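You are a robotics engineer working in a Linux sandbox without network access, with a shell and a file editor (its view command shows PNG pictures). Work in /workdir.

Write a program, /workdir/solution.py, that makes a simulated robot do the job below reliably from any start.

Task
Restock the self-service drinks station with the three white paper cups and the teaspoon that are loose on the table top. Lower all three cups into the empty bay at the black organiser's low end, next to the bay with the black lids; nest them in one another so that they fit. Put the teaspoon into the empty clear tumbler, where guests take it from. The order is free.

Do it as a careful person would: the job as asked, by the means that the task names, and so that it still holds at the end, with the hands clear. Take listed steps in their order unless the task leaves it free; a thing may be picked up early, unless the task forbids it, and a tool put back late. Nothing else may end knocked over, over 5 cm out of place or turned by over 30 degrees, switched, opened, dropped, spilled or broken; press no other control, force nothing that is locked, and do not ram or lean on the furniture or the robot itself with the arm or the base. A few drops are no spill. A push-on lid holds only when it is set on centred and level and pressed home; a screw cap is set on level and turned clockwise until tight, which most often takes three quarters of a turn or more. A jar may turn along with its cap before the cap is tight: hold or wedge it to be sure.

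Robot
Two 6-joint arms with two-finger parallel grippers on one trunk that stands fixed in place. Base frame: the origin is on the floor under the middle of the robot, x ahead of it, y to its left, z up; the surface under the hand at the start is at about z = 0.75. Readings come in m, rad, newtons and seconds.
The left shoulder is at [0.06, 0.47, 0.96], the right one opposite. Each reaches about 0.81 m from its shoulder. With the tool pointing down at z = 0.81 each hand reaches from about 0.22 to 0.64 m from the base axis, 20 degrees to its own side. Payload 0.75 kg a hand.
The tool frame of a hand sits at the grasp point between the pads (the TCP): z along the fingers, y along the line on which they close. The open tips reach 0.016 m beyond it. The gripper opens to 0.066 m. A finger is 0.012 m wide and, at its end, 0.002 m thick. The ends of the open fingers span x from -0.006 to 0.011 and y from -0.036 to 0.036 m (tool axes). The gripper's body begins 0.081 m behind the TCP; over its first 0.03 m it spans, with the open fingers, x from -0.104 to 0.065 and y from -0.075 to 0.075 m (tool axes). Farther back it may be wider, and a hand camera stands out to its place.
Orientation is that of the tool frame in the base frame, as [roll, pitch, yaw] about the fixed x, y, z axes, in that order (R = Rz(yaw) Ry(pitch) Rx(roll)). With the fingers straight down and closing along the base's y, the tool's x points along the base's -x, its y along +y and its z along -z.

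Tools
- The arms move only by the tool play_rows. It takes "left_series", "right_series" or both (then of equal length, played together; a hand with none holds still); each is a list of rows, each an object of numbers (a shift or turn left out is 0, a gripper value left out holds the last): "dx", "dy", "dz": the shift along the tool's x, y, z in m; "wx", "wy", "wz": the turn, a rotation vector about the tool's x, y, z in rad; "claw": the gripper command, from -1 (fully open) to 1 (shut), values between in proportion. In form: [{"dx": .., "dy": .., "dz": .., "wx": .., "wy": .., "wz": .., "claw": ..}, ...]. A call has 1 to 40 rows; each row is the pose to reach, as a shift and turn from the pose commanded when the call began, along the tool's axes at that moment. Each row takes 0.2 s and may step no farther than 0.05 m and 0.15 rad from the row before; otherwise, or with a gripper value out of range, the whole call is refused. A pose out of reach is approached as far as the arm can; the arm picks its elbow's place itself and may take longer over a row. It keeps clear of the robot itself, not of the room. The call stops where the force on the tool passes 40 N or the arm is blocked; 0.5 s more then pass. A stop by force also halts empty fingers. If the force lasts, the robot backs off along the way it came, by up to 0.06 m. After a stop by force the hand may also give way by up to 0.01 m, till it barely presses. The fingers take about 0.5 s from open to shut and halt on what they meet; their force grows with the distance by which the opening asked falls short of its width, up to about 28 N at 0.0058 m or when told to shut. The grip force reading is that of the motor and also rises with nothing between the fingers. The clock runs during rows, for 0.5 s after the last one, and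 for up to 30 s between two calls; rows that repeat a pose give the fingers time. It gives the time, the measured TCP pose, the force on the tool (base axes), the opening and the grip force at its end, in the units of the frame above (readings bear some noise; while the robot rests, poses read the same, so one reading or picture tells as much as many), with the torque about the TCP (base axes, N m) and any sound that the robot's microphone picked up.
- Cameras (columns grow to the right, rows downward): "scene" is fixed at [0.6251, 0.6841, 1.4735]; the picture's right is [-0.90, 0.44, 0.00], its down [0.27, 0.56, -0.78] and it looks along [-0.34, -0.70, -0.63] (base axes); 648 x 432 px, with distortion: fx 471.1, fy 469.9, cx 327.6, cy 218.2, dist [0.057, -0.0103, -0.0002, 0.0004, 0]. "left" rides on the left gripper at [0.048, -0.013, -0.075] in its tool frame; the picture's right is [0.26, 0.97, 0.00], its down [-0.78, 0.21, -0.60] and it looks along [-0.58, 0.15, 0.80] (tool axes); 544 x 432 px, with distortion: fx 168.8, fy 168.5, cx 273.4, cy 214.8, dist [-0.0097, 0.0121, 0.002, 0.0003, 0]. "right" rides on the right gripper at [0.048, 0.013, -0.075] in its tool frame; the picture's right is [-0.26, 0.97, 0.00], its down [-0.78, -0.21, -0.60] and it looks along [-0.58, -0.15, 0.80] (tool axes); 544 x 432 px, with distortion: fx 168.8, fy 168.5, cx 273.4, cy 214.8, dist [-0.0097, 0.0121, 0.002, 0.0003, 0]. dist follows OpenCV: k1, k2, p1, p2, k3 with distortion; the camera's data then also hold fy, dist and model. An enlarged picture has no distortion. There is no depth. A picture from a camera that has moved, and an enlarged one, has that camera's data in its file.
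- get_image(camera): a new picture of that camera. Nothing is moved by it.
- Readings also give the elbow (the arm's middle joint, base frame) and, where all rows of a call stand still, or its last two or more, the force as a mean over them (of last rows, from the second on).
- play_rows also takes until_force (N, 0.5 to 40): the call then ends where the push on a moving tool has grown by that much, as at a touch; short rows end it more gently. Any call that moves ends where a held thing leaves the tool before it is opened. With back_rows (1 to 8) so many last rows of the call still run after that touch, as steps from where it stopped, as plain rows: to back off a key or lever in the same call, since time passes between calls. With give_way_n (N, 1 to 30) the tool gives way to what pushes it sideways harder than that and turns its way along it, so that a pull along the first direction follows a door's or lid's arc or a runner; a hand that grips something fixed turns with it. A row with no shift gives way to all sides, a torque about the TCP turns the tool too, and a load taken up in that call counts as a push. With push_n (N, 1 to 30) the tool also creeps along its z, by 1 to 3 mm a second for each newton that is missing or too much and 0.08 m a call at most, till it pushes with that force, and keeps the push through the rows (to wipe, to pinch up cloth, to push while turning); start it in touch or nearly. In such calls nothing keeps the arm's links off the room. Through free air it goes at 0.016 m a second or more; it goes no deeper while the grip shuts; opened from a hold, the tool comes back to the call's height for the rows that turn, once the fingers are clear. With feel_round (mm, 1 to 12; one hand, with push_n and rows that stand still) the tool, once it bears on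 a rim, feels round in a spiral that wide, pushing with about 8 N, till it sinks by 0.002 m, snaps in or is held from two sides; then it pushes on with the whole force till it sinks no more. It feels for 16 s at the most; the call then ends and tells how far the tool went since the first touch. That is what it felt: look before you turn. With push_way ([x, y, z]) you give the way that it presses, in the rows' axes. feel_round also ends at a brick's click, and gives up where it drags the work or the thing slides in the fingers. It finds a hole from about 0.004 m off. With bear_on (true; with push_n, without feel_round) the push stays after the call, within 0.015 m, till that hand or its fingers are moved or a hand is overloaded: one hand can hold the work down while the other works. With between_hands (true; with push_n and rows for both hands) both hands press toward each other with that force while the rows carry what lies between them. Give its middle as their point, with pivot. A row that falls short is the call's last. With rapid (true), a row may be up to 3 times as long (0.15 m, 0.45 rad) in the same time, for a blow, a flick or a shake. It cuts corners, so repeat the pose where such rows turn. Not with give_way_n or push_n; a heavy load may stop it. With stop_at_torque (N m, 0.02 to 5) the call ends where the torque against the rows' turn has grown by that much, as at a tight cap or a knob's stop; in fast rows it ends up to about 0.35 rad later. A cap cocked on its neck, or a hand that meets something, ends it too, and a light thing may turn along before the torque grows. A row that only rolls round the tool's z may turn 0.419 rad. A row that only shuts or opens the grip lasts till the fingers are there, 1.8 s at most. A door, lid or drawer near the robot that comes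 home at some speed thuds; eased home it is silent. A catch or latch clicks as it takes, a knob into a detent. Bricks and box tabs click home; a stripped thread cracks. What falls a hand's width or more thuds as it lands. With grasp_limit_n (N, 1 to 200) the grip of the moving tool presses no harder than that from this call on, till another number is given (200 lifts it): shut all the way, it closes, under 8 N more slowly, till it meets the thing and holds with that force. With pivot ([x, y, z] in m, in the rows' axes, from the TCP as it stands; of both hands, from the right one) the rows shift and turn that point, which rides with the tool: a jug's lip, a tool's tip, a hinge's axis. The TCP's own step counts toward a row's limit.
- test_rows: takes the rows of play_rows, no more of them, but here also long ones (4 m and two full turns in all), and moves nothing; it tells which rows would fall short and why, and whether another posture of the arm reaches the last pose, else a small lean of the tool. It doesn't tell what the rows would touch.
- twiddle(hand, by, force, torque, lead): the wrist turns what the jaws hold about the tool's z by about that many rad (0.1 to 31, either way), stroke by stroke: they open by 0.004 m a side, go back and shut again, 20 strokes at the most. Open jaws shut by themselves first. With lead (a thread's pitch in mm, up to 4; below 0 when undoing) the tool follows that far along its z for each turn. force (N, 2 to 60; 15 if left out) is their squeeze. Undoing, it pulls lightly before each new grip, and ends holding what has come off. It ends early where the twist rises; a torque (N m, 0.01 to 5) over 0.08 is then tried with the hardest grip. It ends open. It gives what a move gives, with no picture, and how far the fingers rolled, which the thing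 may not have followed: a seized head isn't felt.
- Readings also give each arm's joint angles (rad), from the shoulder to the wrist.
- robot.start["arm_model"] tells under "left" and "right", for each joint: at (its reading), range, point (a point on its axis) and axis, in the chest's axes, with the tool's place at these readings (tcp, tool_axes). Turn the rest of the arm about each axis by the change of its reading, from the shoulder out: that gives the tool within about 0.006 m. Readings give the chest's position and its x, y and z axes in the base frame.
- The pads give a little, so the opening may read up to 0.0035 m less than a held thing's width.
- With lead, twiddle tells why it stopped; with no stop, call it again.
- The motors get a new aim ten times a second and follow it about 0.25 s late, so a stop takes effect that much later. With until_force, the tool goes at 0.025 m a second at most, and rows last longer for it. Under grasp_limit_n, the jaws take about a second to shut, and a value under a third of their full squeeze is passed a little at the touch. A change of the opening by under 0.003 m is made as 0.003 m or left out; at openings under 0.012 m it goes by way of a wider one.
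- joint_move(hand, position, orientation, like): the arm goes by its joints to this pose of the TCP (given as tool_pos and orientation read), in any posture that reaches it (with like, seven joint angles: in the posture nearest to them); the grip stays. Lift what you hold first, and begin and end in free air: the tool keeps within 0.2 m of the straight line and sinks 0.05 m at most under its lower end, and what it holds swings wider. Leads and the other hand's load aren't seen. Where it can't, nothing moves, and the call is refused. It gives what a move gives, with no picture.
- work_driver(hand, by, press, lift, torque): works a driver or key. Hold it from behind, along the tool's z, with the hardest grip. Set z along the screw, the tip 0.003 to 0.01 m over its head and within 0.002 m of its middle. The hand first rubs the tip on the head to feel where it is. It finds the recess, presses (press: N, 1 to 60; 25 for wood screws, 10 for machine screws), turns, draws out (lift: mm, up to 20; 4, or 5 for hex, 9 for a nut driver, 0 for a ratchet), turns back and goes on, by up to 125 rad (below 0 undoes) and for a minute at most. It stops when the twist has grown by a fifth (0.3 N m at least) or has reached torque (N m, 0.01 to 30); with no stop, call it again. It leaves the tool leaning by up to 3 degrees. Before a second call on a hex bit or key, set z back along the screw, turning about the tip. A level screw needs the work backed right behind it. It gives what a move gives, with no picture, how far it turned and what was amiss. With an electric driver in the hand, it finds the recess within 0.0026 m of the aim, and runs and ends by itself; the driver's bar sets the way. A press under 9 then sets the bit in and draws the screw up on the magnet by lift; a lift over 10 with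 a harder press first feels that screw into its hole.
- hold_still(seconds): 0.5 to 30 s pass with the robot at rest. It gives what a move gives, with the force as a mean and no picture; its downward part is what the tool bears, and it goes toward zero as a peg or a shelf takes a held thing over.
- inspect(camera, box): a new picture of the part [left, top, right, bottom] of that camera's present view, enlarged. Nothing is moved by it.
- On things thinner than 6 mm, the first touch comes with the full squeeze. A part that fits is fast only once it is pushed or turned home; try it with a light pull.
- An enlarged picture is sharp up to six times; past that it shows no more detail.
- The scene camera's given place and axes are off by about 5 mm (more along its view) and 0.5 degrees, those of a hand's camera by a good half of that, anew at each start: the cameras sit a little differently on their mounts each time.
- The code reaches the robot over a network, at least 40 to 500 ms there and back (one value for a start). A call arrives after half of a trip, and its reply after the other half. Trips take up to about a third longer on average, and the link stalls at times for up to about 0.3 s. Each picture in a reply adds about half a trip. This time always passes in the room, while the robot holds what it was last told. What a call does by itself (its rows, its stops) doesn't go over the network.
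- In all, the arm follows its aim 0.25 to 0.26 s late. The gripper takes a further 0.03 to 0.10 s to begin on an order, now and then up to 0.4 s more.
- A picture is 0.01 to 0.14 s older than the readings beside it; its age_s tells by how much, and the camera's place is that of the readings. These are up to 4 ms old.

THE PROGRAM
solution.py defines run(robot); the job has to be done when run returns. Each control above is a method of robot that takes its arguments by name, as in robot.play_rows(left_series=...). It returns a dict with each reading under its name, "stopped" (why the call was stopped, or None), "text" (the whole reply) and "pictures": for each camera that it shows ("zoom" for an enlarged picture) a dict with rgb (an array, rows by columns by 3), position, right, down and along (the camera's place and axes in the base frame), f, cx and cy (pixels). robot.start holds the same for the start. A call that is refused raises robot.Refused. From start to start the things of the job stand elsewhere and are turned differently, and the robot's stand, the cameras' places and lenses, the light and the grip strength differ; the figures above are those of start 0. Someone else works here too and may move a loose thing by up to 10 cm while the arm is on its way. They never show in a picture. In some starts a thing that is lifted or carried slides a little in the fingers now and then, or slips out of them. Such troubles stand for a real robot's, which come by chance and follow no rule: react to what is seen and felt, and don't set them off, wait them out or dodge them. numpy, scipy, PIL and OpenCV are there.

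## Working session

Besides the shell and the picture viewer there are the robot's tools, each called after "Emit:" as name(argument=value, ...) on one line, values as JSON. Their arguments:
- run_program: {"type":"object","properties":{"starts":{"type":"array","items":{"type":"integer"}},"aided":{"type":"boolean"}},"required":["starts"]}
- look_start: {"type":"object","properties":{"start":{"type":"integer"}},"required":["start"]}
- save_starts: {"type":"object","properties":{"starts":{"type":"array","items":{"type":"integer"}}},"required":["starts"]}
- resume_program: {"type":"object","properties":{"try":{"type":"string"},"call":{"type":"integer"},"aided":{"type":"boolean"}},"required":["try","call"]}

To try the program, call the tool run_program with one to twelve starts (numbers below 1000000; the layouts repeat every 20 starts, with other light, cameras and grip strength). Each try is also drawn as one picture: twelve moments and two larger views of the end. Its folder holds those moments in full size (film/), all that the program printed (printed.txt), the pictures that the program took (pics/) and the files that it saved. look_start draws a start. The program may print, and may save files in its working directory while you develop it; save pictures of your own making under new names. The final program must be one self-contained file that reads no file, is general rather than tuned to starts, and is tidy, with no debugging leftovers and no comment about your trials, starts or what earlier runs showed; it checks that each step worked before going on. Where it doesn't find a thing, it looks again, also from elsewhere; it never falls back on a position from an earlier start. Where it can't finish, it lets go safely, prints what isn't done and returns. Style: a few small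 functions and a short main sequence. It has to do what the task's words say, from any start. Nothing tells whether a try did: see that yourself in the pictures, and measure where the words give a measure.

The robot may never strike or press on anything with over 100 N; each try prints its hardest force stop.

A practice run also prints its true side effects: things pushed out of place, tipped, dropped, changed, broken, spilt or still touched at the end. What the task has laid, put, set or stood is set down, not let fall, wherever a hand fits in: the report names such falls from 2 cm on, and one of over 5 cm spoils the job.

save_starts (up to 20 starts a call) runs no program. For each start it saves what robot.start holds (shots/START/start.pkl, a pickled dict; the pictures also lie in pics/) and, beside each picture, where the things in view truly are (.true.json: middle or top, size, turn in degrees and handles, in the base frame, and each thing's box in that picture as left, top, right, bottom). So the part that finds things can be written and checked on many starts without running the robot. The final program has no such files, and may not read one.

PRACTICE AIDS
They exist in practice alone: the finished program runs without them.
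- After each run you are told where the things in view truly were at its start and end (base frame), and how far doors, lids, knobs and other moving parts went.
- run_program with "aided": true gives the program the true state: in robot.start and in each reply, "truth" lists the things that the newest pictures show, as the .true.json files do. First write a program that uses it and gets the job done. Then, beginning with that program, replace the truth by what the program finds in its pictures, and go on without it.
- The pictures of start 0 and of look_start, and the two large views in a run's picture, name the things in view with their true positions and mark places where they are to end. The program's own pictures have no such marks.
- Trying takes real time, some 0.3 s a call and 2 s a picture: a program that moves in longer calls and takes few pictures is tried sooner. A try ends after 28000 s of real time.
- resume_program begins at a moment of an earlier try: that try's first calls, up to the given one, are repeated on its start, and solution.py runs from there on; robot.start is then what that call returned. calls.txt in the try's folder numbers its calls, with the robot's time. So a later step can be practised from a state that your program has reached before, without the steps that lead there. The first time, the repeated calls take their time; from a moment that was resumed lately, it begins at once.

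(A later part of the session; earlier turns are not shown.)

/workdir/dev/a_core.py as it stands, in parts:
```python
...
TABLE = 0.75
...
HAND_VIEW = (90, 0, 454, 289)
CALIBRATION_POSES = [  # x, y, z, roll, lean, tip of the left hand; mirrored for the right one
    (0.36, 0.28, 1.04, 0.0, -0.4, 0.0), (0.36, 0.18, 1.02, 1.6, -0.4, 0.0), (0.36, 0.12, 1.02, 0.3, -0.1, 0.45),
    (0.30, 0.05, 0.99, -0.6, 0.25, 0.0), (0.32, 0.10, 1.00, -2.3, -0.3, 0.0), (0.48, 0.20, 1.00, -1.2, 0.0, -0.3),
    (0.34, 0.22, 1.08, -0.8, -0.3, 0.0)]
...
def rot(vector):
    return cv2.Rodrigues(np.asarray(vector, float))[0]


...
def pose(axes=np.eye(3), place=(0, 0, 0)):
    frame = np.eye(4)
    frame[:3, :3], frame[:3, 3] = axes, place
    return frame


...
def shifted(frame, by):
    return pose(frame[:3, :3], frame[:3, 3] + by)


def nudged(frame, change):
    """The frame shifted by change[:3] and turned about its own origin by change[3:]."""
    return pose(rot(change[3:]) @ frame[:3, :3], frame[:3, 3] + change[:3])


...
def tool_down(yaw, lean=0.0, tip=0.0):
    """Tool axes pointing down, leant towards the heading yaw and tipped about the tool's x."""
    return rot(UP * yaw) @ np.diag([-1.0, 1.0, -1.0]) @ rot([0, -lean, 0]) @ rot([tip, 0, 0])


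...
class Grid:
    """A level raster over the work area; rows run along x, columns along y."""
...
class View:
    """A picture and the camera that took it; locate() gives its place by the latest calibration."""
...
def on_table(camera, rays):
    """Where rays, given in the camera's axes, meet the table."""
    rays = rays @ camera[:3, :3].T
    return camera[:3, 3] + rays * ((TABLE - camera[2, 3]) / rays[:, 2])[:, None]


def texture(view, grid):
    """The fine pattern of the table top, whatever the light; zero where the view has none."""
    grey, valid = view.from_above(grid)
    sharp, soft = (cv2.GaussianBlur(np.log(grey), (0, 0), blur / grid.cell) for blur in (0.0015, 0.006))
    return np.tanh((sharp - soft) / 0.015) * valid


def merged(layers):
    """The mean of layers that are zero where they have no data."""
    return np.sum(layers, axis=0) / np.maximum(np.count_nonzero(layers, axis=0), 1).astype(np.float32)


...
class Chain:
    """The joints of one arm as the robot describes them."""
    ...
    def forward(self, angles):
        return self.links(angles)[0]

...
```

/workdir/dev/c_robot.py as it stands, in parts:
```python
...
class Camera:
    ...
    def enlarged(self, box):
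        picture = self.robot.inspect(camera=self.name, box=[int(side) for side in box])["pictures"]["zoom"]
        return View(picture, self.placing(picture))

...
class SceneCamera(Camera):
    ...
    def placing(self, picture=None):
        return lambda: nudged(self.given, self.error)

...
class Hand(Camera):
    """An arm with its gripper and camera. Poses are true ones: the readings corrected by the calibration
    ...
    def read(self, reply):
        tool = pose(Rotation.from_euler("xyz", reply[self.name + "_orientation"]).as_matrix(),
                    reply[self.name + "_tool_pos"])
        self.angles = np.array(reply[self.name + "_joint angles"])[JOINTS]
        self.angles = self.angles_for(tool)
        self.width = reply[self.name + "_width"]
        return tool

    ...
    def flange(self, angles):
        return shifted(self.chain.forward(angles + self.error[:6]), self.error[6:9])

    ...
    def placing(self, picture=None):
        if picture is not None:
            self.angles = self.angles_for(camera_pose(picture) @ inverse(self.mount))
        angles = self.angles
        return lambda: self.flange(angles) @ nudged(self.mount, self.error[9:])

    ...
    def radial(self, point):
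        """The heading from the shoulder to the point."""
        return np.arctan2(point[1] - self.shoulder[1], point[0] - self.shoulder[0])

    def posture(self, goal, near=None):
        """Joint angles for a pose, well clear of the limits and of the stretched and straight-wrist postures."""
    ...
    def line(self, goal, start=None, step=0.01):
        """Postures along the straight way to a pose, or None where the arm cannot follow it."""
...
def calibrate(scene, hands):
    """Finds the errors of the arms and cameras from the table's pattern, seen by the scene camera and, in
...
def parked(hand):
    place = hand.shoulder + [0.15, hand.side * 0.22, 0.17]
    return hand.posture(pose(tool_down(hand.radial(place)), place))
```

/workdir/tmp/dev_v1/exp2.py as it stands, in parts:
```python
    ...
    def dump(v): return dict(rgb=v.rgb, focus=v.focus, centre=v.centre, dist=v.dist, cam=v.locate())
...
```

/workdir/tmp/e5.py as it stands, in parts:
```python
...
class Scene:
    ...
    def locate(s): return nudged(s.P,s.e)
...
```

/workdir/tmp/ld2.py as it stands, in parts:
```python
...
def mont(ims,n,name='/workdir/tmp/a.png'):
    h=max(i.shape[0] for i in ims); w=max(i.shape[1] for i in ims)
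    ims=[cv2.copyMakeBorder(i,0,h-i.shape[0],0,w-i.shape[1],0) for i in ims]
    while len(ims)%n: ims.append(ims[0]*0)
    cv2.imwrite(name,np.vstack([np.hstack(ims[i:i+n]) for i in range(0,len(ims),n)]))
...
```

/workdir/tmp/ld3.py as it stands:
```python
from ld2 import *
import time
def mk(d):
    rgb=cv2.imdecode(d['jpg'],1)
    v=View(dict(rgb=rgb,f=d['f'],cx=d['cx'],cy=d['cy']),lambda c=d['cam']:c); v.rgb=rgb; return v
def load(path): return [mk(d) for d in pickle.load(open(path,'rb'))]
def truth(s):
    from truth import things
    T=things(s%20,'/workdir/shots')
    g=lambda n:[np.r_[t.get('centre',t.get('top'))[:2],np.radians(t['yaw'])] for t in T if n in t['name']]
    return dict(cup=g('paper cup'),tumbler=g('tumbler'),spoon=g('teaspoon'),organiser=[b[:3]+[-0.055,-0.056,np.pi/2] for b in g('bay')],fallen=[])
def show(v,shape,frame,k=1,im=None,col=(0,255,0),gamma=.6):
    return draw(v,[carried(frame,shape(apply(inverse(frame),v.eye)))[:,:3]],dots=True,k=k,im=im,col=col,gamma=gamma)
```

View /workdir/tmp/a.png

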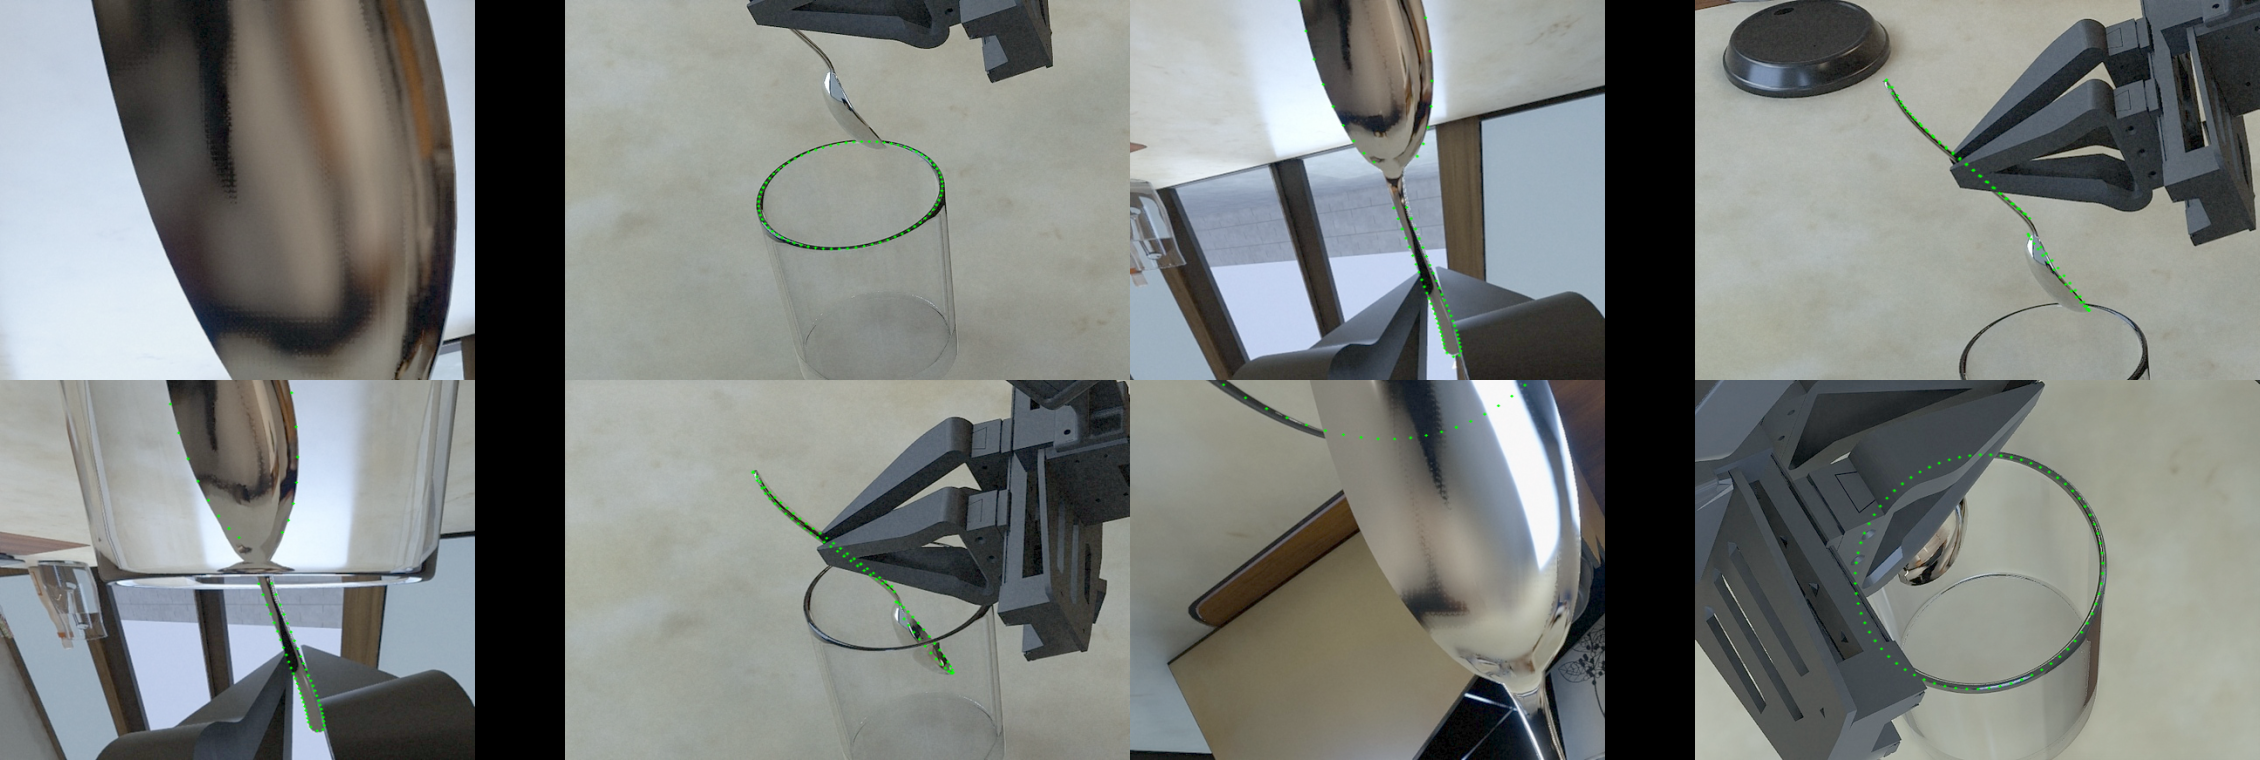

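```bash
cd /workdir; ls runs/007_start5/pics | head -8; cat runs/007_start5/pics/$(ls runs/007_start5/pics | grep zoom.json | head -1); cat > tmp/rep.py <<'E'
from ld3 import *
import glob,json
class Replay:
    def __init__(self,run,s):
        self.start=pickle.load(open(f'/workdir/shots/{s}/start.pkl','rb')) if s<20 else pickle.load(open(f'/workdir/runs/{run}/start.pkl','rb'))
        self.files=sorted(glob.glob(f'/workdir/runs/{run}/pics/*zoom.png')); self.k=0
    def inspect(self,camera,box):
        f=self.files[self.k]; self.k+=1
        p=json.load(open(f[:-3]+'json')); p['rgb']=cv2.imread(f)[...,::-1].copy()
        return dict(pictures=dict(zoom=p))
def _follow(self,path,width=None): self.angles=path[-1]
Hand.follow=_follow
_vi=View.__init__
def _v(self,p,l): _vi(self,p,l); self.rgb=p['rgb']
View.__init__=_v
def setup(run,s):
    r=Replay(run,s); scene,hands=SceneCamera(r),[Hand(r,'left'),Hand(r,'right')]
    for h in hands: h.angles=parked(h)
    return scene,hands
if __name__=='__main__':
    _m=match_texture
    def match_texture(*a):
        o=_m(*a); print(len(o[0]),np.round(np.median(o[1]-o[0],axis=0)[:2]*1000).astype(int) if len(o[0]) else '',end=' ',sep=''); return o
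    _ls=least_squares
    def least_squares(*a,**k):
        r=_ls(*a,**k); print('\n rms',np.sqrt(np.mean(r.fun**2)).round(2),np.median(abs(r.fun)).round(2)); return r
    for s in map(int,sys.argv[2:]):
        print('start',s)
        scene,hands=setup(f'{int(sys.argv[1]):03d}_start{s}',s)
        calibrate(scene,hands)
        for c in (scene,*hands): print(c.name,np.round(c.error*1000).astype(int),np.round(getattr(c,'finger_offset',0)*1000,1))
E
cd tmp; python rep.py 7 5 3
```

```text
000_left.json
000_left.png
000_right.json
000_right.png
000_scene.json
000_scene.png
004_zoom.json
004_zoom.png
{"position": [0.8794, 0.1316, 1.6535], "right": [-0.1516, 0.9884, 0.0], "down": [0.8164, 0.1252, -0.5637], "along": [-0.5572, -0.0855, -0.826], "f": 1177.2, "cx": 810.6, "cy": 254.9, "age_s": 0.081}start 5
scene [ -4   0 -25 -13 -11  -3] 0
left [ -1 -35  42  16 -49  31  11  -9 -16  -2   2  -6   0   3   0] [-0.3  0.3 -4.3]
right [  32  -18   19 -105    8   47   13   11  -12   -1    2   -1    0   -6    0] [-0.9  0.  -2.7]
start 3
scene [-2 -1  4  4 -6 -2] 0
left [-2  1 -6 19 63 29 10  4  1  1 -1 -4 -2 -5  0] [-0.2  0.1  0.3]
right [-7 -3  8 14 19 31  3  0  1 -4  2  0 -1  4  0] [-0.9  0.3 -0.2]
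```

```bash
cd /workdir/tmp; python - <<'E'
s=open('rep.py').read()
s=s.replace("    for s in map(int,sys.argv[2:])","    import ld2; ld2.match_texture=match_texture; ld2.least_squares=least_squares\n    for s in map(int,sys.argv[2:])")
open('rep.py','w').write(s)
E
python rep.py 7 5 3 0; cat > r2.py <<'E'
from rep import *
scene,hands=setup('007_start5',5)
tiles=scene.tiles(); grid=Grid(TABLE,0.002)
ref=merged([texture(t,grid) for t in tiles]); print(len(tiles))
ims=[np.dstack([(128+100*ref).astype(np.uint8)]*3)]
h=hands[0]
for x,y,z,roll,lean,tip in CALIBRATION_POSES:
    place=np.array([x,y,z]); h.angles=h.posture(pose(tool_down(h.radial(place)+roll,lean,tip),place)); v=h.enlarged(HAND_VIEW)
    ims.append(np.dstack([(128+100*texture(v,grid)).astype(np.uint8)]*3))
mont(ims,4)
E
python r2.py
```

```text
start 5
55[-9 -7] 111[-4 -6] 301[ 8 -9] 263[  1 -22] 186[-13 -21] 197[  7 -46] 193[ -2 -16] 237[ 14 -29] 253[  5 -28] 215[  1 -24] 129[  2 -10] 207[14 -8] 137[  5 -12] 345[ 24 -23] 
 rms 0.49 0.22
53[ 0 -1] 110[0 0] 279[0 0] 250[0 0] 195[0 0] 166[1 0] 193[0 0] 232[0 0] 230[0 0] 189[0 0] 117[0 0] 201[0 0] 150[0 0] 371[0 0] 
 rms 0.67 0.3
scene [ -4   0 -25 -13 -11  -3] 0
left [ -1 -35  42  16 -49  31  11  -9 -16  -2   2  -6   0   3   0] [-0.3  0.3 -4.3]
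right [  32  -18   19 -105    8   47   13   11  -12   -1    2   -1    0   -6    0] [-0.9  0.  -2.7]
start 3
40[-17  11] 76[-16  12] 150[-17  12] 204[-9 22] 151[-3 24] 131[-4  3] 98[-7 14] 219[-10 -12] 220[-12 -12] 159[-11 -10] 109[-12 -14] 184[-11 -18] 150[-12  -6] 406[-14 -15] 
 rms 0.33 0.17
46[0 0] 74[0 0] 155[0 0] 221[0 0] 120[0 0] 124[0 0] 91[0 0] 202[0 0] 216[0 0] 162[0 0] 102[0 0] 186[0 0] 152[0 0] 385[0 0] 
 rms 0.48 0.26
scene [-2 -1  4  4 -6 -2] 0
left [-2  1 -6 19 63 29 10  4  1  1 -1 -4 -2 -5  0] [-0.2  0.1  0.3]
right [-7 -3  8 14 19 31  3  0  1 -4  2  0 -1  4  0] [-0.9  0.3 -0.2]
start 0
35[-25   0] 90[-27   6] 173[-28  -6] 204[-30  14] 153[-33  34] 164[-35   6] 128[-42   8] 131[-13   1] 166[-14   0] 150[-14   0] 113[-9  1] 154[-11   1] 110[-16  -5] 320[-10   0] 
 rms 0.35 0.19
33[0 0] 98[0 0] 160[0 0] 186[0 0] 129[0 0] 149[0 0] 111[0 0] 113[0 0] 158[0 0] 140[0 0] 112[0 0] 156[0 0] 109[0 0] 303[0 0] 
 rms 0.44 0.25
scene [ 0 -2  2  1  0  4] 0
left [ -7  -4   6  57  54 -48  10   7  -1  -5   1   3  -7  -4   0] [ 1.3  0.3 -1.5]
right [-11   0   0   1   8  31 -10   4   0   3   0  -6   0  -3   0] [ 1.5  0.3 -0.7]
6
```

View /workdir/tmp/a.png

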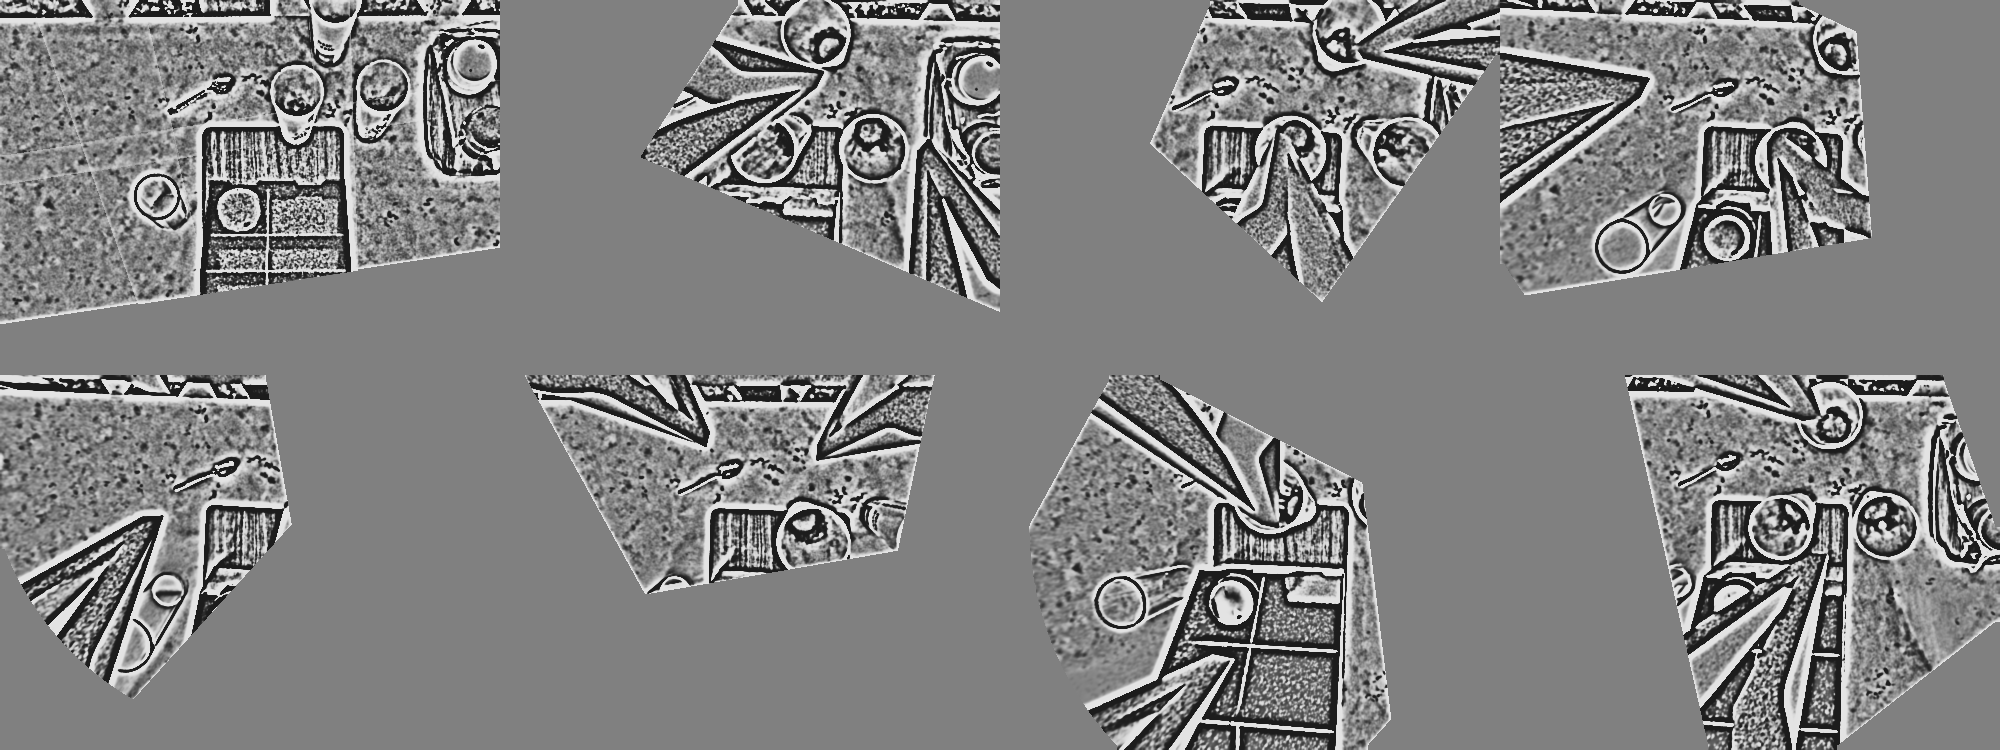

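```bash
cd /workdir/tmp; cat > c1.py <<'E'
from rep import *
import ld2
# cache matches and survey views
for s in range(12):
    scene,hands=setup(f'007_start{s}',s)
    got={}
    _ls=ld2.least_squares
    def ls(f,*a,**k):
        got['pairs']=[c.cell_contents for c,n in zip(f.__closure__,f.__code__.co_freevars) if n=='pairs'][0]; return _ls(f,*a,**k)
    ld2.least_squares=ls
    calibrate(scene,hands); ld2.least_squares=_ls
    ang=lambda v:[c.cell_contents for c,n in zip(v.locate.__closure__,v.locate.__code__.co_freevars) if n=='angles'][0]
    pickle.dump([(ang(v),a,b) for v,a,b in got['pairs']],open(f'pairs{s}.pkl','wb'))
E
python c1.py; cat > c2.py <<'E'
from rep import *
def solve(s,mode,spr=None,verbose=False):
    scene,hands=setup(f'007_start{s}',s); P=pickle.load(open(f'pairs{s}.pkl','rb'))
    cams=[scene,*hands]; spread=np.r_[scene.ERROR_SPREAD,spr,spr]
    def res(e):
        scene.error,hands[0].error,hands[1].error=e[:6],e[6:21],e[21:]
        F=scene.placing()(); out=[]
        for k,(q,own,other) in enumerate(P):
            h=hands[k//7]; C=h.flange(q)@nudged(h.mount,h.error[9:])
            if mode==0: out.append((on_table(C,own)-on_table(F,other))[:,:2].ravel()/.001)
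            else: out.append((on_table(C,own)-on_table(F,other))[:,:2].ravel()/.001*(scene.given[2,3]-TABLE)/(F[2,3]-TABLE))
        return np.concatenate(out)
    if mode==0: e=least_squares(lambda e:np.r_[res(e),.5*e/spread],np.zeros(36),x_scale=spread,loss='soft_l1').x
    else: e=least_squares(lambda e:np.r_[(lambda r:r/(1+r*r)**.25)(res(e)),mode*e/spread],np.zeros(36),x_scale=spread).x
    r=res(e)
    return e,np.sqrt(np.mean(r**2)),scene,hands
if __name__=='__main__':
  for s in range(12):
    for mode,spr in ((0,Hand.ERROR_SPREAD),(1,Hand.ERROR_SPREAD),(3,Hand.ERROR_SPREAD)):
        e,rms,scene,hands=solve(s,mode,spr)
        print(s,mode,round(rms,2),*[' '.join(f'{x:.0f}' for x in p*1000)+' |' for p in np.split(e,[6,21])])
E
python c2.py
```

```text
0 0 0.44 -0 -2 2 1 -0 4 | -7 -4 6 57 54 -48 10 7 -1 -5 1 3 -7 -4 0 | -11 -0 0 1 8 31 -10 4 -0 3 0 -6 0 -3 0 |
0 1 0.44 0 -2 3 1 -0 4 | -6 0 2 57 55 -48 10 7 0 -5 1 3 -7 -5 0 | -11 0 -0 1 8 31 -11 3 0 3 0 -5 -0 -3 0 |
0 3 0.45 0 -2 3 1 -0 4 | -6 0 0 57 56 -48 9 7 -0 -5 1 3 -7 -4 0 | -11 0 -0 1 8 31 -11 3 0 3 0 -5 -0 -3 0 |
1 0 0.49 -1 1 1 -8 -10 -1 | 7 -1 6 -27 -12 44 -1 -3 -1 2 -3 -1 -1 -3 0 | -9 -5 8 33 14 -34 4 -2 0 1 1 -6 2 0 -0 |
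1 1 0.5 -0 1 3 -8 -10 -1 | 7 2 2 -27 -12 44 -2 -2 1 2 -3 -1 -1 -3 0 | -10 0 2 34 15 -34 3 -3 2 1 1 -5 2 0 -0 |
1 3 0.51 0 1 4 -8 -10 -1 | 7 1 1 -27 -9 44 -3 -2 -1 2 -3 -1 -1 -2 0 | -9 0 1 34 16 -34 2 -3 2 1 1 -5 2 0 -0 |
2 0 0.51 -0 2 12 -2 2 -1 | -12 -3 4 42 55 17 6 -4 1 1 -0 -1 -5 -5 -0 | 1 6 -6 -21 40 -44 -5 -6 1 -7 -3 6 -1 -3 -0 |
2 1 0.51 -0 1 11 -2 2 -1 | -13 -1 2 42 55 16 6 -4 1 1 -0 -1 -6 -6 -0 | 2 1 -2 -21 39 -44 -5 -5 0 -7 -3 6 -2 -3 -0 |
2 3 0.52 -0 1 11 -2 3 -1 | -13 0 1 42 56 16 6 -4 1 1 -0 -1 -5 -6 -0 | 2 0 -0 -21 39 -44 -4 -5 -0 -7 -3 6 -1 -3 -0 |
3 0 0.48 -2 -1 4 4 -6 -2 | -2 1 -6 19 63 29 10 4 1 1 -1 -4 -2 -5 -0 | -7 -3 8 14 19 31 3 -0 1 -4 2 0 -1 4 -0 |
3 1 0.48 -2 -0 5 4 -6 -1 | -3 -1 -3 18 61 29 10 3 2 0 -1 -4 -2 -4 -0 | -6 1 3 14 20 31 3 -2 2 -4 2 1 -0 4 -0 |
3 3 0.51 -2 -0 5 3 -6 -1 | -3 -0 -1 18 58 29 10 3 3 0 -1 -3 -2 -4 -0 | -6 1 1 14 22 31 3 -3 1 -3 2 1 -0 4 -0 |
4 0 0.43 0 2 1 -8 -5 2 | 38 1 6 -121 -0 -14 3 -9 -4 0 -2 3 2 -3 0 | -2 -0 2 4 -33 48 -5 -2 -1 -3 1 0 -1 -0 0 |
4 1 0.43 0 2 2 -7 -5 2 | 38 2 3 -121 1 -14 2 -9 -3 0 -2 3 2 -3 0 | -1 1 1 4 -33 48 -5 -3 -0 -3 1 1 -1 -0 0 |
4 3 0.45 0 2 2 -7 -5 2 | 38 1 1 -121 4 -14 2 -9 -5 -0 -2 2 2 -3 0 | -1 0 0 4 -33 48 -5 -3 -1 -3 1 1 -1 -0 0 |
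5 0 0.53 -4 -0 -25 -13 -11 -3 | -1 -35 42 16 -49 31 11 -9 -16 -2 2 -6 0 3 -0 | 32 -18 19 -105 8 47 13 11 -12 -1 2 -1 -0 -6 -0 |
5 1 0.64 -1 -0 -13 -12 -10 -3 | -4 1 8 18 -46 28 0 -3 -3 -0 2 -3 -2 1 -0 | 32 0 -0 -104 9 46 4 3 -3 -1 3 2 2 -5 -0 |
5 3 0.7 -0 -0 -11 -11 -10 -3 | -5 1 2 18 -41 28 -1 -2 -4 -1 1 -4 -2 1 -0 | 32 0 -0 -104 8 46 4 3 -3 -1 3 2 1 -4 -0 |
6 0 0.44 -0 0 -4 2 -2 -1 | 8 -3 0 -17 7 -49 -0 -2 -2 -1 1 -0 -0 0 0 | 9 0 3 -37 22 48 1 2 -1 3 3 -2 0 5 -0 |
6 1 0.44 -0 0 -4 2 -2 -0 | 8 -1 -1 -17 7 -49 -1 -2 -1 -1 1 0 -0 0 0 | 9 1 1 -37 22 48 1 1 -1 3 3 -2 0 5 -0 |
6 3 0.44 -0 0 -3 2 -2 -0 | 8 -0 -0 -17 6 -49 -1 -2 -0 -1 1 0 -0 0 0 | 10 0 0 -37 23 48 1 1 -1 3 3 -2 0 5 -0 |
7 0 0.45 -2 0 -7 -4 5 -3 | 10 1 2 -37 27 24 7 -4 -2 4 1 -1 3 -5 -0 | 13 -1 4 -48 29 63 8 2 -2 -1 -1 1 -5 -5 0 |
7 1 0.45 -2 1 -6 -4 5 -2 | 10 1 1 -37 28 23 6 -4 -2 4 1 -1 3 -5 -0 | 14 1 1 -48 30 63 7 1 -1 -1 -1 1 -5 -5 0 |
7 3 0.46 -2 1 -6 -3 5 -2 | 10 1 1 -37 29 24 6 -5 -2 3 1 -2 3 -5 -0 | 14 0 0 -47 31 63 7 0 -1 -1 -1 1 -5 -5 0 |
8 0 0.47 -0 2 5 -3 -9 -2 | 4 4 -9 -8 11 -47 -1 -4 1 4 -4 -4 -5 -4 1 | -16 -4 4 43 13 34 2 -6 0 4 -1 -3 -2 1 0 |
8 1 0.48 -0 2 5 -3 -9 -2 | 4 -1 -4 -8 10 -47 0 -5 -1 4 -4 -4 -4 -3 1 | -15 -1 2 43 14 34 3 -6 0 4 -0 -3 -1 1 0 |
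8 3 0.49 -0 2 5 -3 -9 -1 | 4 -1 -1 -8 7 -47 -0 -5 1 4 -4 -4 -4 -3 1 | -15 0 0 43 15 34 3 -6 0 4 -0 -3 -1 1 0 |
9 0 0.45 -1 1 1 -6 -5 0 | 8 3 -4 -20 -18 50 -1 -3 0 0 1 1 -1 2 -0 | -13 -1 -4 43 15 -46 5 -5 0 1 -1 -1 -2 -8 -0 |
9 1 0.45 -1 1 -0 -6 -5 -0 | 8 0 -2 -20 -18 50 -1 -4 -1 0 1 1 -0 2 -0 | -13 -2 -2 43 14 -46 6 -5 -0 1 -1 -1 -2 -8 -0 |
9 3 0.46 -1 1 -0 -6 -5 -0 | 8 -0 -1 -20 -19 50 -0 -4 -0 0 1 1 -0 2 -0 | -13 -1 -1 43 13 -46 6 -5 1 1 -1 -1 -1 -7 -0 |
10 0 0.42 -1 2 7 1 -7 -2 | 12 5 -4 -50 -36 48 -5 -5 1 4 -2 -4 -1 -1 -0 | -6 0 3 35 20 -38 13 -6 2 -0 -0 -1 4 -2 -0 |
10 1 0.42 -1 2 7 1 -7 -3 | 13 1 -1 -50 -36 48 -4 -5 -1 4 -2 -4 -1 -1 -0 | -7 0 2 35 21 -38 12 -5 1 -0 -0 -1 4 -2 -0 |
10 3 0.42 -1 2 6 1 -7 -3 | 13 0 -0 -50 -36 48 -4 -5 -1 4 -2 -4 -0 -1 -0 | -7 0 1 35 22 -38 12 -5 1 -0 -0 -1 3 -2 -0 |
11 0 0.4 -0 1 -5 -6 -4 -3 | -2 1 -1 -4 11 46 -3 -7 -1 4 3 -1 0 -4 -1 | 14 2 -1 -40 33 -33 4 -2 -3 3 3 -4 1 -3 -0 |
11 1 0.41 -0 2 -5 -6 -4 -3 | -2 0 -0 -4 11 46 -3 -7 -1 4 3 -1 0 -4 -1 | 15 1 -0 -40 33 -33 4 -2 -3 3 3 -5 1 -3 -0 |
11 3 0.41 -0 2 -4 -6 -4 -3 | -2 0 0 -4 11 46 -3 -7 -1 4 3 -2 0 -4 -1 | 15 0 -0 -40 33 -33 4 -2 -3 3 2 -4 0 -2 -0 |
```

```bash
cd /workdir/tmp; cat > c3.py <<'E'
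from c2 import *
for s in (5,2):
    e,rms,scene,hands=solve(s,1,Hand.ERROR_SPREAD); P=pickle.load(open(f'pairs{s}.pkl','rb')); F=scene.placing()()
    print(s,scene.given[:3,3],scene.given[:3,2],scene.lens['f'],scene.lens['dist'],hands[0].lens['f'],hands[0].lens['dist'])
    im=np.full((750,1000,3),255,np.uint8)
    for k,(q,own,other) in enumerate(P):
        h=hands[k//7]; C=h.flange(q)@nudged(h.mount,h.error[9:]); B=on_table(F,other)
        r=(on_table(C,own)-B)[:,:2]*1000
        f=lambda d:((on_table(nudged(C,d),own)-B)[:,:2]*1000).ravel()
        o=least_squares(f,np.zeros(6),loss='soft_l1',x_scale=[.001]*3+[.003]*3)
        print(k,len(r),'rms',np.sqrt((r**2).mean()).round(2),'free',np.sqrt((o.fun**2).mean()).round(2),np.round(o.x*1000,1))
        for b,d in zip(B,r):
            p=np.array([(b[1]+.44)*1000,(b[0]-.15)*1400]); cv2.line(im,tuple(p.astype(int)),tuple((p+d[::-1]*8).astype(int)),(255,0,0) if k<7 else (0,0,255))
    ims=[im] if s==5 else ims+[im]
mont(ims,2)
E
python c3.py
```

```text
5 [0.88 0.13 1.65] [-0.56 -0.09 -0.83] 466.5 [ 0.06 -0.01 -0.    0.    0.  ] 168.8 [-0.01  0.01  0.    0.    0.  ]
0 53 rms 1.0 free 0.48 [-1.  -2.4  0.9  3.4 -2.1  4. ]
1 110 rms 0.66 free 0.42 [-2.7 -0.2  0.5  0.  -5.6  3.5]
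2 279 rms 0.68 free 0.42 [-2.1 -0.9  0.2  1.8 -4.4  2.2]
3 250 rms 0.81 free 0.34 [-1.8 -1.   0.9  4.1 -5.8  0.3]
4 195 rms 0.76 free 0.36 [-2.7 -1.   0.2  3.3 -6.6 -0.6]
5 166 rms 0.96 free 0.41 [-3.9 -1.6  2.2  4.  -7.2  3.4]
6 193 rms 0.85 free 0.44 [-3.2 -2.3  0.   4.2 -7.3  1.5]
7 232 rms 0.42 free 0.36 [-0.1  0.7  0.6 -1.4  0.1  0.2]
8 230 rms 0.38 free 0.35 [-0.7  0.4 -0.  -0.9 -2.1 -0.5]
9 189 rms 0.45 free 0.4 [-1.5  1.3  0.1 -3.3 -4.2 -1.2]
10 117 rms 0.56 free 0.42 [ 0.4  1.7 -0.1 -5.5  0.8  0.9]
11 201 rms 0.43 free 0.37 [-1.   0.5 -0.7 -1.1 -2.8 -0.9]
12 150 rms 0.54 free 0.4 [-0.4  0.9  0.6 -2.5 -1.5  0.7]
13 371 rms 0.46 free 0.41 [ 0.2  1.6  0.2 -3.5  0.9 -0.2]
2 [0.85 0.24 1.66] [-0.52 -0.19 -0.83] 463.3 [ 0.06 -0.01 -0.    0.    0.  ] 168.8 [-0.01  0.01  0.    0.    0.  ]
0 67 rms 0.56 free 0.46 [-1.2 -0.4 -0.6  1.3 -2.1 -1. ]
1 137 rms 0.52 free 0.41 [-2.6  0.9 -0.5 -3.5 -6.5  1.7]
2 245 rms 0.55 free 0.45 [ 0.9  0.1  0.3  0.5  1.7 -0.1]
3 271 rms 0.46 free 0.42 [-0.1 -0.3 -0.1  0.3 -0.8 -0.6]
4 226 rms 0.45 free 0.39 [-1.2 -0.1  0.1  0.6 -4.  -0.6]
5 225 rms 0.51 free 0.45 [-0.5  0.1  0.6  0.6 -0.9  0.1]
6 194 rms 0.5 free 0.45 [ 0.4 -1.2  0.2  2.5  1.6  0.8]
7 91 rms 0.52 free 0.47 [ 0.8  2.4 -0.  -6.5  2.   0.7]
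8 134 rms 0.5 free 0.41 [ 3.9  0.1  0.3 -0.9 11.   0.2]
9 131 rms 0.55 free 0.48 [ 0.1  1.4  1.  -4.2  0.3  0. ]
10 100 rms 0.58 free 0.47 [-1.6  1.7  1.  -4.9 -3.7 -0.8]
11 174 rms 0.55 free 0.42 [-0.7 -2.  -0.5  5.5 -2.8  0.8]
12 139 rms 0.52 free 0.44 [ 1.2  0.5  0.8 -2.1  3.5 -0.3]
13 214 rms 0.54 free 0.51 [ 0.7  0.2  0.4 -0.3  1.8  0.5]
```

View /workdir/tmp/a.png

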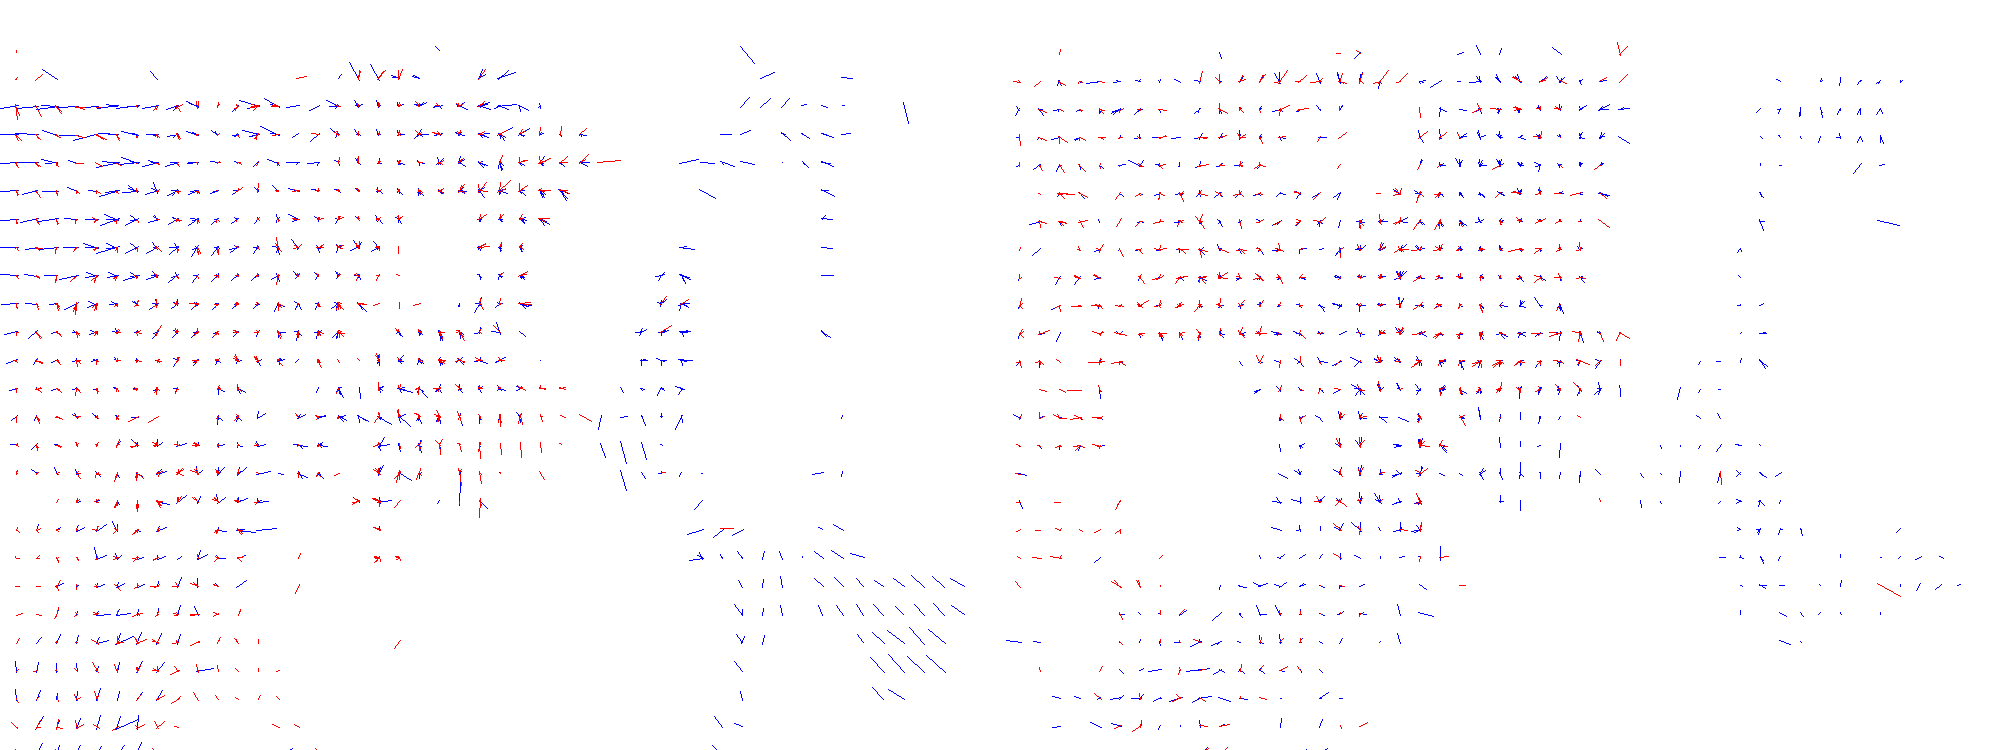

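```bash
cd /workdir/tmp; cat > c4.py <<'E'
from rep import *
def solve(s,extra,w=1,spr=Hand.ERROR_SPREAD):
    scene,hands=setup(f'007_start{s}',s); P=pickle.load(open(f'pairs{s}.pkl','rb'))
    n=len(extra[0]); spread=np.r_[scene.ERROR_SPREAD,spr,spr,extra[0],extra[0]]
    def res(e):
        scene.error,hands[0].error,hands[1].error=e[:6],e[6:21],e[21:36]
        F=scene.placing()(); out=[]
        for k,(q,own,other) in enumerate(P):
            h=hands[k//7]; x=e[36+n*(k//7):][:n]
            C,own=extra[1](h,q,own,x)
            out.append((on_table(C,own)-on_table(F,other))[:,:2].ravel()/.001*(scene.given[2,3]-TABLE)/(F[2,3]-TABLE))
        return np.concatenate(out)
    e=least_squares(lambda e:np.r_[(lambda r:r/(1+r*r)**.25)(res(e)),w*e/spread],np.zeros(len(spread)),x_scale=spread).x
    r=res(e)
    return e,np.sqrt(np.mean(r**2)),scene,hands
cam=lambda h,q:h.flange(q)@nudged(h.mount,h.error[9:])
X=dict(none=([],lambda h,q,own,x:(cam(h,q),own)),
 tilt=([.01,.01],lambda h,q,own,x:(pose(place=h.shoulder)@pose(rot([*x,0]))@pose(place=-h.shoulder)@cam(h,q),own)),
 focal=([.01],lambda h,q,own,x:(cam(h,q),own*[1,1,1+x[0]])),
 gain=([.01]*6,lambda h,q,own,x:(cam(h,q+x*(q-[.8,.3,1.5,0,1.3,0])),own)),
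 gain345=([.01]*3,lambda h,q,own,x:(cam(h,q+np.r_[0,0,0,x]*(q-[.8,.3,1.5,0,1.3,0])),own)),
 j12=([.03]*2,lambda h,q,own,x:(cam(h,q+np.r_[0,x,0,0,0]),own)),
 mount=([.01]*3,lambda h,q,own,x:(shifted(cam(h,q),cam(h,q)[:3,:3]@x),own)),
)
if __name__=='__main__':
  for s in map(int,sys.argv[1:]):
    print(pickle.load(open(f'/workdir/shots/{s}/start.pkl','rb'))['chest axes'])
    for k,x in X.items():
        e,rms,scene,hands=solve(s,x)
        print(s,k,round(rms,3),*[' '.join(f'{x:.0f}' for x in p*1000)+' |' for p in np.split(e,[6,21,36])])
E
python c4.py 5 2 3
```

```text
[[1.0, -0.0002, 0.0], [0.0002, 1.0, 0.0], [0.0, 0.0, 1.0]]
5 none 0.645 -1 -0 -13 -12 -10 -3 | -4 1 8 18 -46 28 0 -3 -3 -0 2 -3 -2 1 -0 | 32 0 -0 -104 9 46 4 3 -3 -1 3 2 2 -5 -0 |  |
5 tilt 0.415 0 -1 -6 -7 -10 -2 | -8 3 6 20 -47 28 -5 -0 1 -1 2 -2 -1 2 -0 | 33 -2 -3 -102 7 46 3 4 -0 -1 3 2 1 -3 -0 | 6 -7 -6 0 |
5 focal 0.639 -1 -0 -13 -12 -10 -3 | -4 1 8 18 -46 28 0 -2 -2 -1 2 -2 -2 1 -0 | 31 0 -0 -104 9 46 4 3 -3 -1 3 1 2 -5 -0 | -3 1 |
5 gain 0.476 -1 -1 -12 -9 -10 -2 | -3 2 4 14 -46 35 -2 -2 -3 -1 1 -4 -2 7 -0 | 34 0 -1 -105 8 47 5 5 -4 -1 3 1 1 -5 -0 | -3 -39 15 -9 -1 3 0 -12 2 -1 0 0 |
5 gain345 0.634 -1 -0 -13 -12 -10 -3 | -5 0 6 19 -44 29 0 -3 -3 -1 2 -3 -2 1 -0 | 32 1 -0 -104 8 47 4 3 -3 -1 4 1 2 -5 -0 | -0 -3 1 1 2 0 |
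5 j12 0.548 -4 -0 -25 -12 -11 -3 | -2 -0 0 16 -49 31 11 -10 -16 -2 2 -6 0 3 -0 | 32 -0 0 -105 8 47 13 11 -13 -1 2 -1 -1 -5 -0 | -36 43 -20 20 |
5 mount 0.645 -1 -0 -13 -12 -10 -3 | -4 1 8 18 -46 28 0 -3 -3 -0 0 -0 -2 1 -0 | 32 0 -0 -104 9 46 4 3 -3 -0 0 0 2 -5 0 | 1 2 -2 3 -1 1 |
[[1.0, -0.0002, 0.0], [0.0002, 1.0, 0.0], [0.0, 0.0, 1.0]]
2 none 0.51 -0 1 11 -2 2 -1 | -13 -1 2 42 55 16 6 -4 1 1 -0 -1 -6 -6 -0 | 2 1 -2 -21 39 -44 -5 -5 0 -7 -3 6 -2 -3 -0 |  |
2 tilt 0.496 -0 1 12 -2 2 -2 | -13 1 2 42 56 16 6 -3 1 1 -0 -1 -5 -5 -0 | 2 -1 -2 -21 39 -44 -4 -5 1 -7 -2 6 -0 -2 -0 | -1 -2 -1 4 |
2 focal 0.505 -0 1 11 -2 2 -1 | -12 -1 2 42 56 16 6 -4 1 1 -0 -1 -6 -6 -0 | 2 1 -2 -21 39 -44 -5 -5 0 -6 -3 5 -1 -3 -0 | 2 4 |
2 gain 0.484 -0 1 13 -1 2 -1 | -12 0 1 41 56 17 5 -4 1 1 -0 -2 -6 -6 -0 | 2 -1 -1 -20 41 -44 -4 -5 2 -7 -2 8 0 -3 -0 | 1 -1 4 1 3 1 4 1 -5 -3 -3 0 |
2 gain345 0.495 -0 1 10 -2 2 -1 | -13 -1 1 42 57 17 6 -4 -0 1 -0 -2 -6 -6 -0 | 2 1 -1 -21 39 -44 -4 -5 2 -7 -3 8 -2 -1 -0 | 1 2 1 -5 -2 0 |
2 j12 0.499 -0 2 12 -2 2 -1 | -12 -0 0 42 55 16 6 -4 1 1 -0 -1 -5 -5 -0 | 1 0 -0 -21 40 -44 -5 -7 2 -7 -3 6 -1 -3 -0 | -2 4 9 -9 |
2 mount 0.51 -0 1 11 -2 2 -1 | -13 -1 2 42 55 16 6 -4 1 0 -0 -0 -6 -6 -0 | 2 1 -2 -21 39 -44 -5 -5 0 -1 -0 0 -2 -3 -0 | 0 -0 -1 -1 2 8 |
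[[1.0, 0.0, 0.0], [0.0, 1.0, 0.0], [0.0, 0.0, 1.0]]
3 none 0.485 -2 -0 5 4 -6 -1 | -3 -1 -3 18 61 29 10 3 2 0 -1 -4 -2 -4 -0 | -6 1 3 14 20 31 3 -2 2 -4 2 1 -0 4 -0 |  |
3 tilt 0.428 -2 -0 3 3 -6 -1 | -3 -1 -3 18 61 29 11 3 1 1 -1 -4 -2 -5 -0 | -6 2 3 15 20 30 3 -2 2 -3 1 1 -2 3 -0 | -1 4 -1 -3 |
3 focal 0.476 -2 -0 5 4 -6 -1 | -3 -1 -3 19 61 29 10 3 1 2 -1 -5 -2 -5 -0 | -6 1 3 14 20 31 3 -2 2 -3 2 0 -0 4 -0 | 5 1 |
3 gain 0.438 -2 -0 4 3 -6 -1 | -4 -2 -2 19 63 27 11 2 0 1 -1 -4 -3 -8 -0 | -5 1 1 13 22 33 2 -2 1 -3 2 1 -1 5 -0 | 3 15 -6 5 1 -0 -1 -9 7 -3 -1 1 |
3 gain345 0.472 -2 -0 4 4 -6 -1 | -3 -0 -3 18 62 29 11 3 0 1 -1 -5 -2 -5 -0 | -6 -1 2 15 23 32 3 -2 1 -4 2 1 1 5 -0 | 2 2 -0 -1 -2 1 |
3 j12 0.476 -2 -0 4 4 -6 -1 | -4 0 -0 19 63 29 10 4 2 1 -1 -4 -3 -5 -0 | -6 -0 0 14 19 31 3 -2 1 -4 2 0 -1 4 -0 | 4 -9 -3 7 |
3 mount 0.484 -2 -0 5 4 -6 -1 | -3 -1 -3 18 61 29 10 3 2 0 -0 -0 -2 -4 -0 | -6 1 3 14 20 31 3 -2 2 -0 0 0 -0 4 0 | -1 2 -3 3 2 2 |
```

```bash
cd /workdir/tmp; cat > c5.py <<'E'
from c4 import *
import ld2
T=lambda h,x:pose(place=h.shoulder)@pose(rot([*x,0]))@pose(place=-h.shoulder)
ld2.JOINTS=list(range(7)); st=pickle.load(open('/workdir/shots/0/start.pkl','rb')); ld2.JOINTS=[0,1,3,4,5,6]
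def c7(h,q,d):
    if not hasattr(h,'c7'):
        ld2.JOINTS=list(range(7)); h.c7=Chain(h.robot.start['arm_model'][h.name],h.robot.start['chest position']); ld2.JOINTS=[0,1,3,4,5,6]
    return shifted(h.c7.forward(np.insert(q+h.error[:6],2,d)),h.error[6:9])@nudged(h.mount,h.error[9:])
Y=dict(none=X['none'],tilt=X['tilt'],
 locked=([.02],lambda h,q,own,x:(c7(h,q,x[0]),own)),
 both=([.01,.01,.02],lambda h,q,own,x:(T(h,x[:2])@c7(h,q,x[2]),own)),
 j12=([.01,.01,.02,.02],lambda h,q,own,x:(T(h,x[:2])@cam(h,q+np.r_[0,x[2:],0,0,0]),own)),
 focal=([.01,.01,.01],lambda h,q,own,x:(T(h,x[:2])@cam(h,q),own*[1,1,1+x[2]])),
 gain=([.01]*8,lambda h,q,own,x:(T(h,x[:2])@cam(h,q+x[2:]*(q-[.8,.3,1.5,0,1.3,0])),own)))
for s in range(12):
    o=f'{s}: '
    for k,x in Y.items():
        e,rms,scene,hands=solve(s,x); o+=f'{k} {rms:.3f} '+(' '.join(f'{v:.0f}' for v in e[36:]*1000) if k in('tilt','locked','j12') else '')+' | '
    print(o,flush=True)
E
time python c5.py
```

```text
all:31: RuntimeWarning: invalid value encountered in divide
Traceback (most recent call last):
  File "/workdir/tmp/c5.py", line 18, in <module>
    e,rms,scene,hands=solve(s,x); o+=f'{k} {rms:.3f} '+(' '.join(f'{v:.0f}' for v in e[36:]*1000) if k in('tilt','locked','j12') else '')+' | '
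                      ~~~~~^^^^^
  File "/workdir/tmp/c4.py", line 13, in solve
    e=least_squares(lambda e:np.r_[(lambda r:r/(1+r*r)**.25)(res(e)),w*e/spread],np.zeros(len(spread)),x_scale=spread).x
      ~~~~~~~~~~~~~^^^^^^^^^^^^^^^^^^^^^^^^^^^^^^^^^^^^^^^^^^^^^^^^^^^^^^^^^^^^^^^^^^^^^^^^^^^^^^^^^^^^^^^^^^^^^^^^^^^
ValueError: Residuals are not finite in the initial point.

real	0m8.926s
user	0m10.989s
sys	0m0.222s
```

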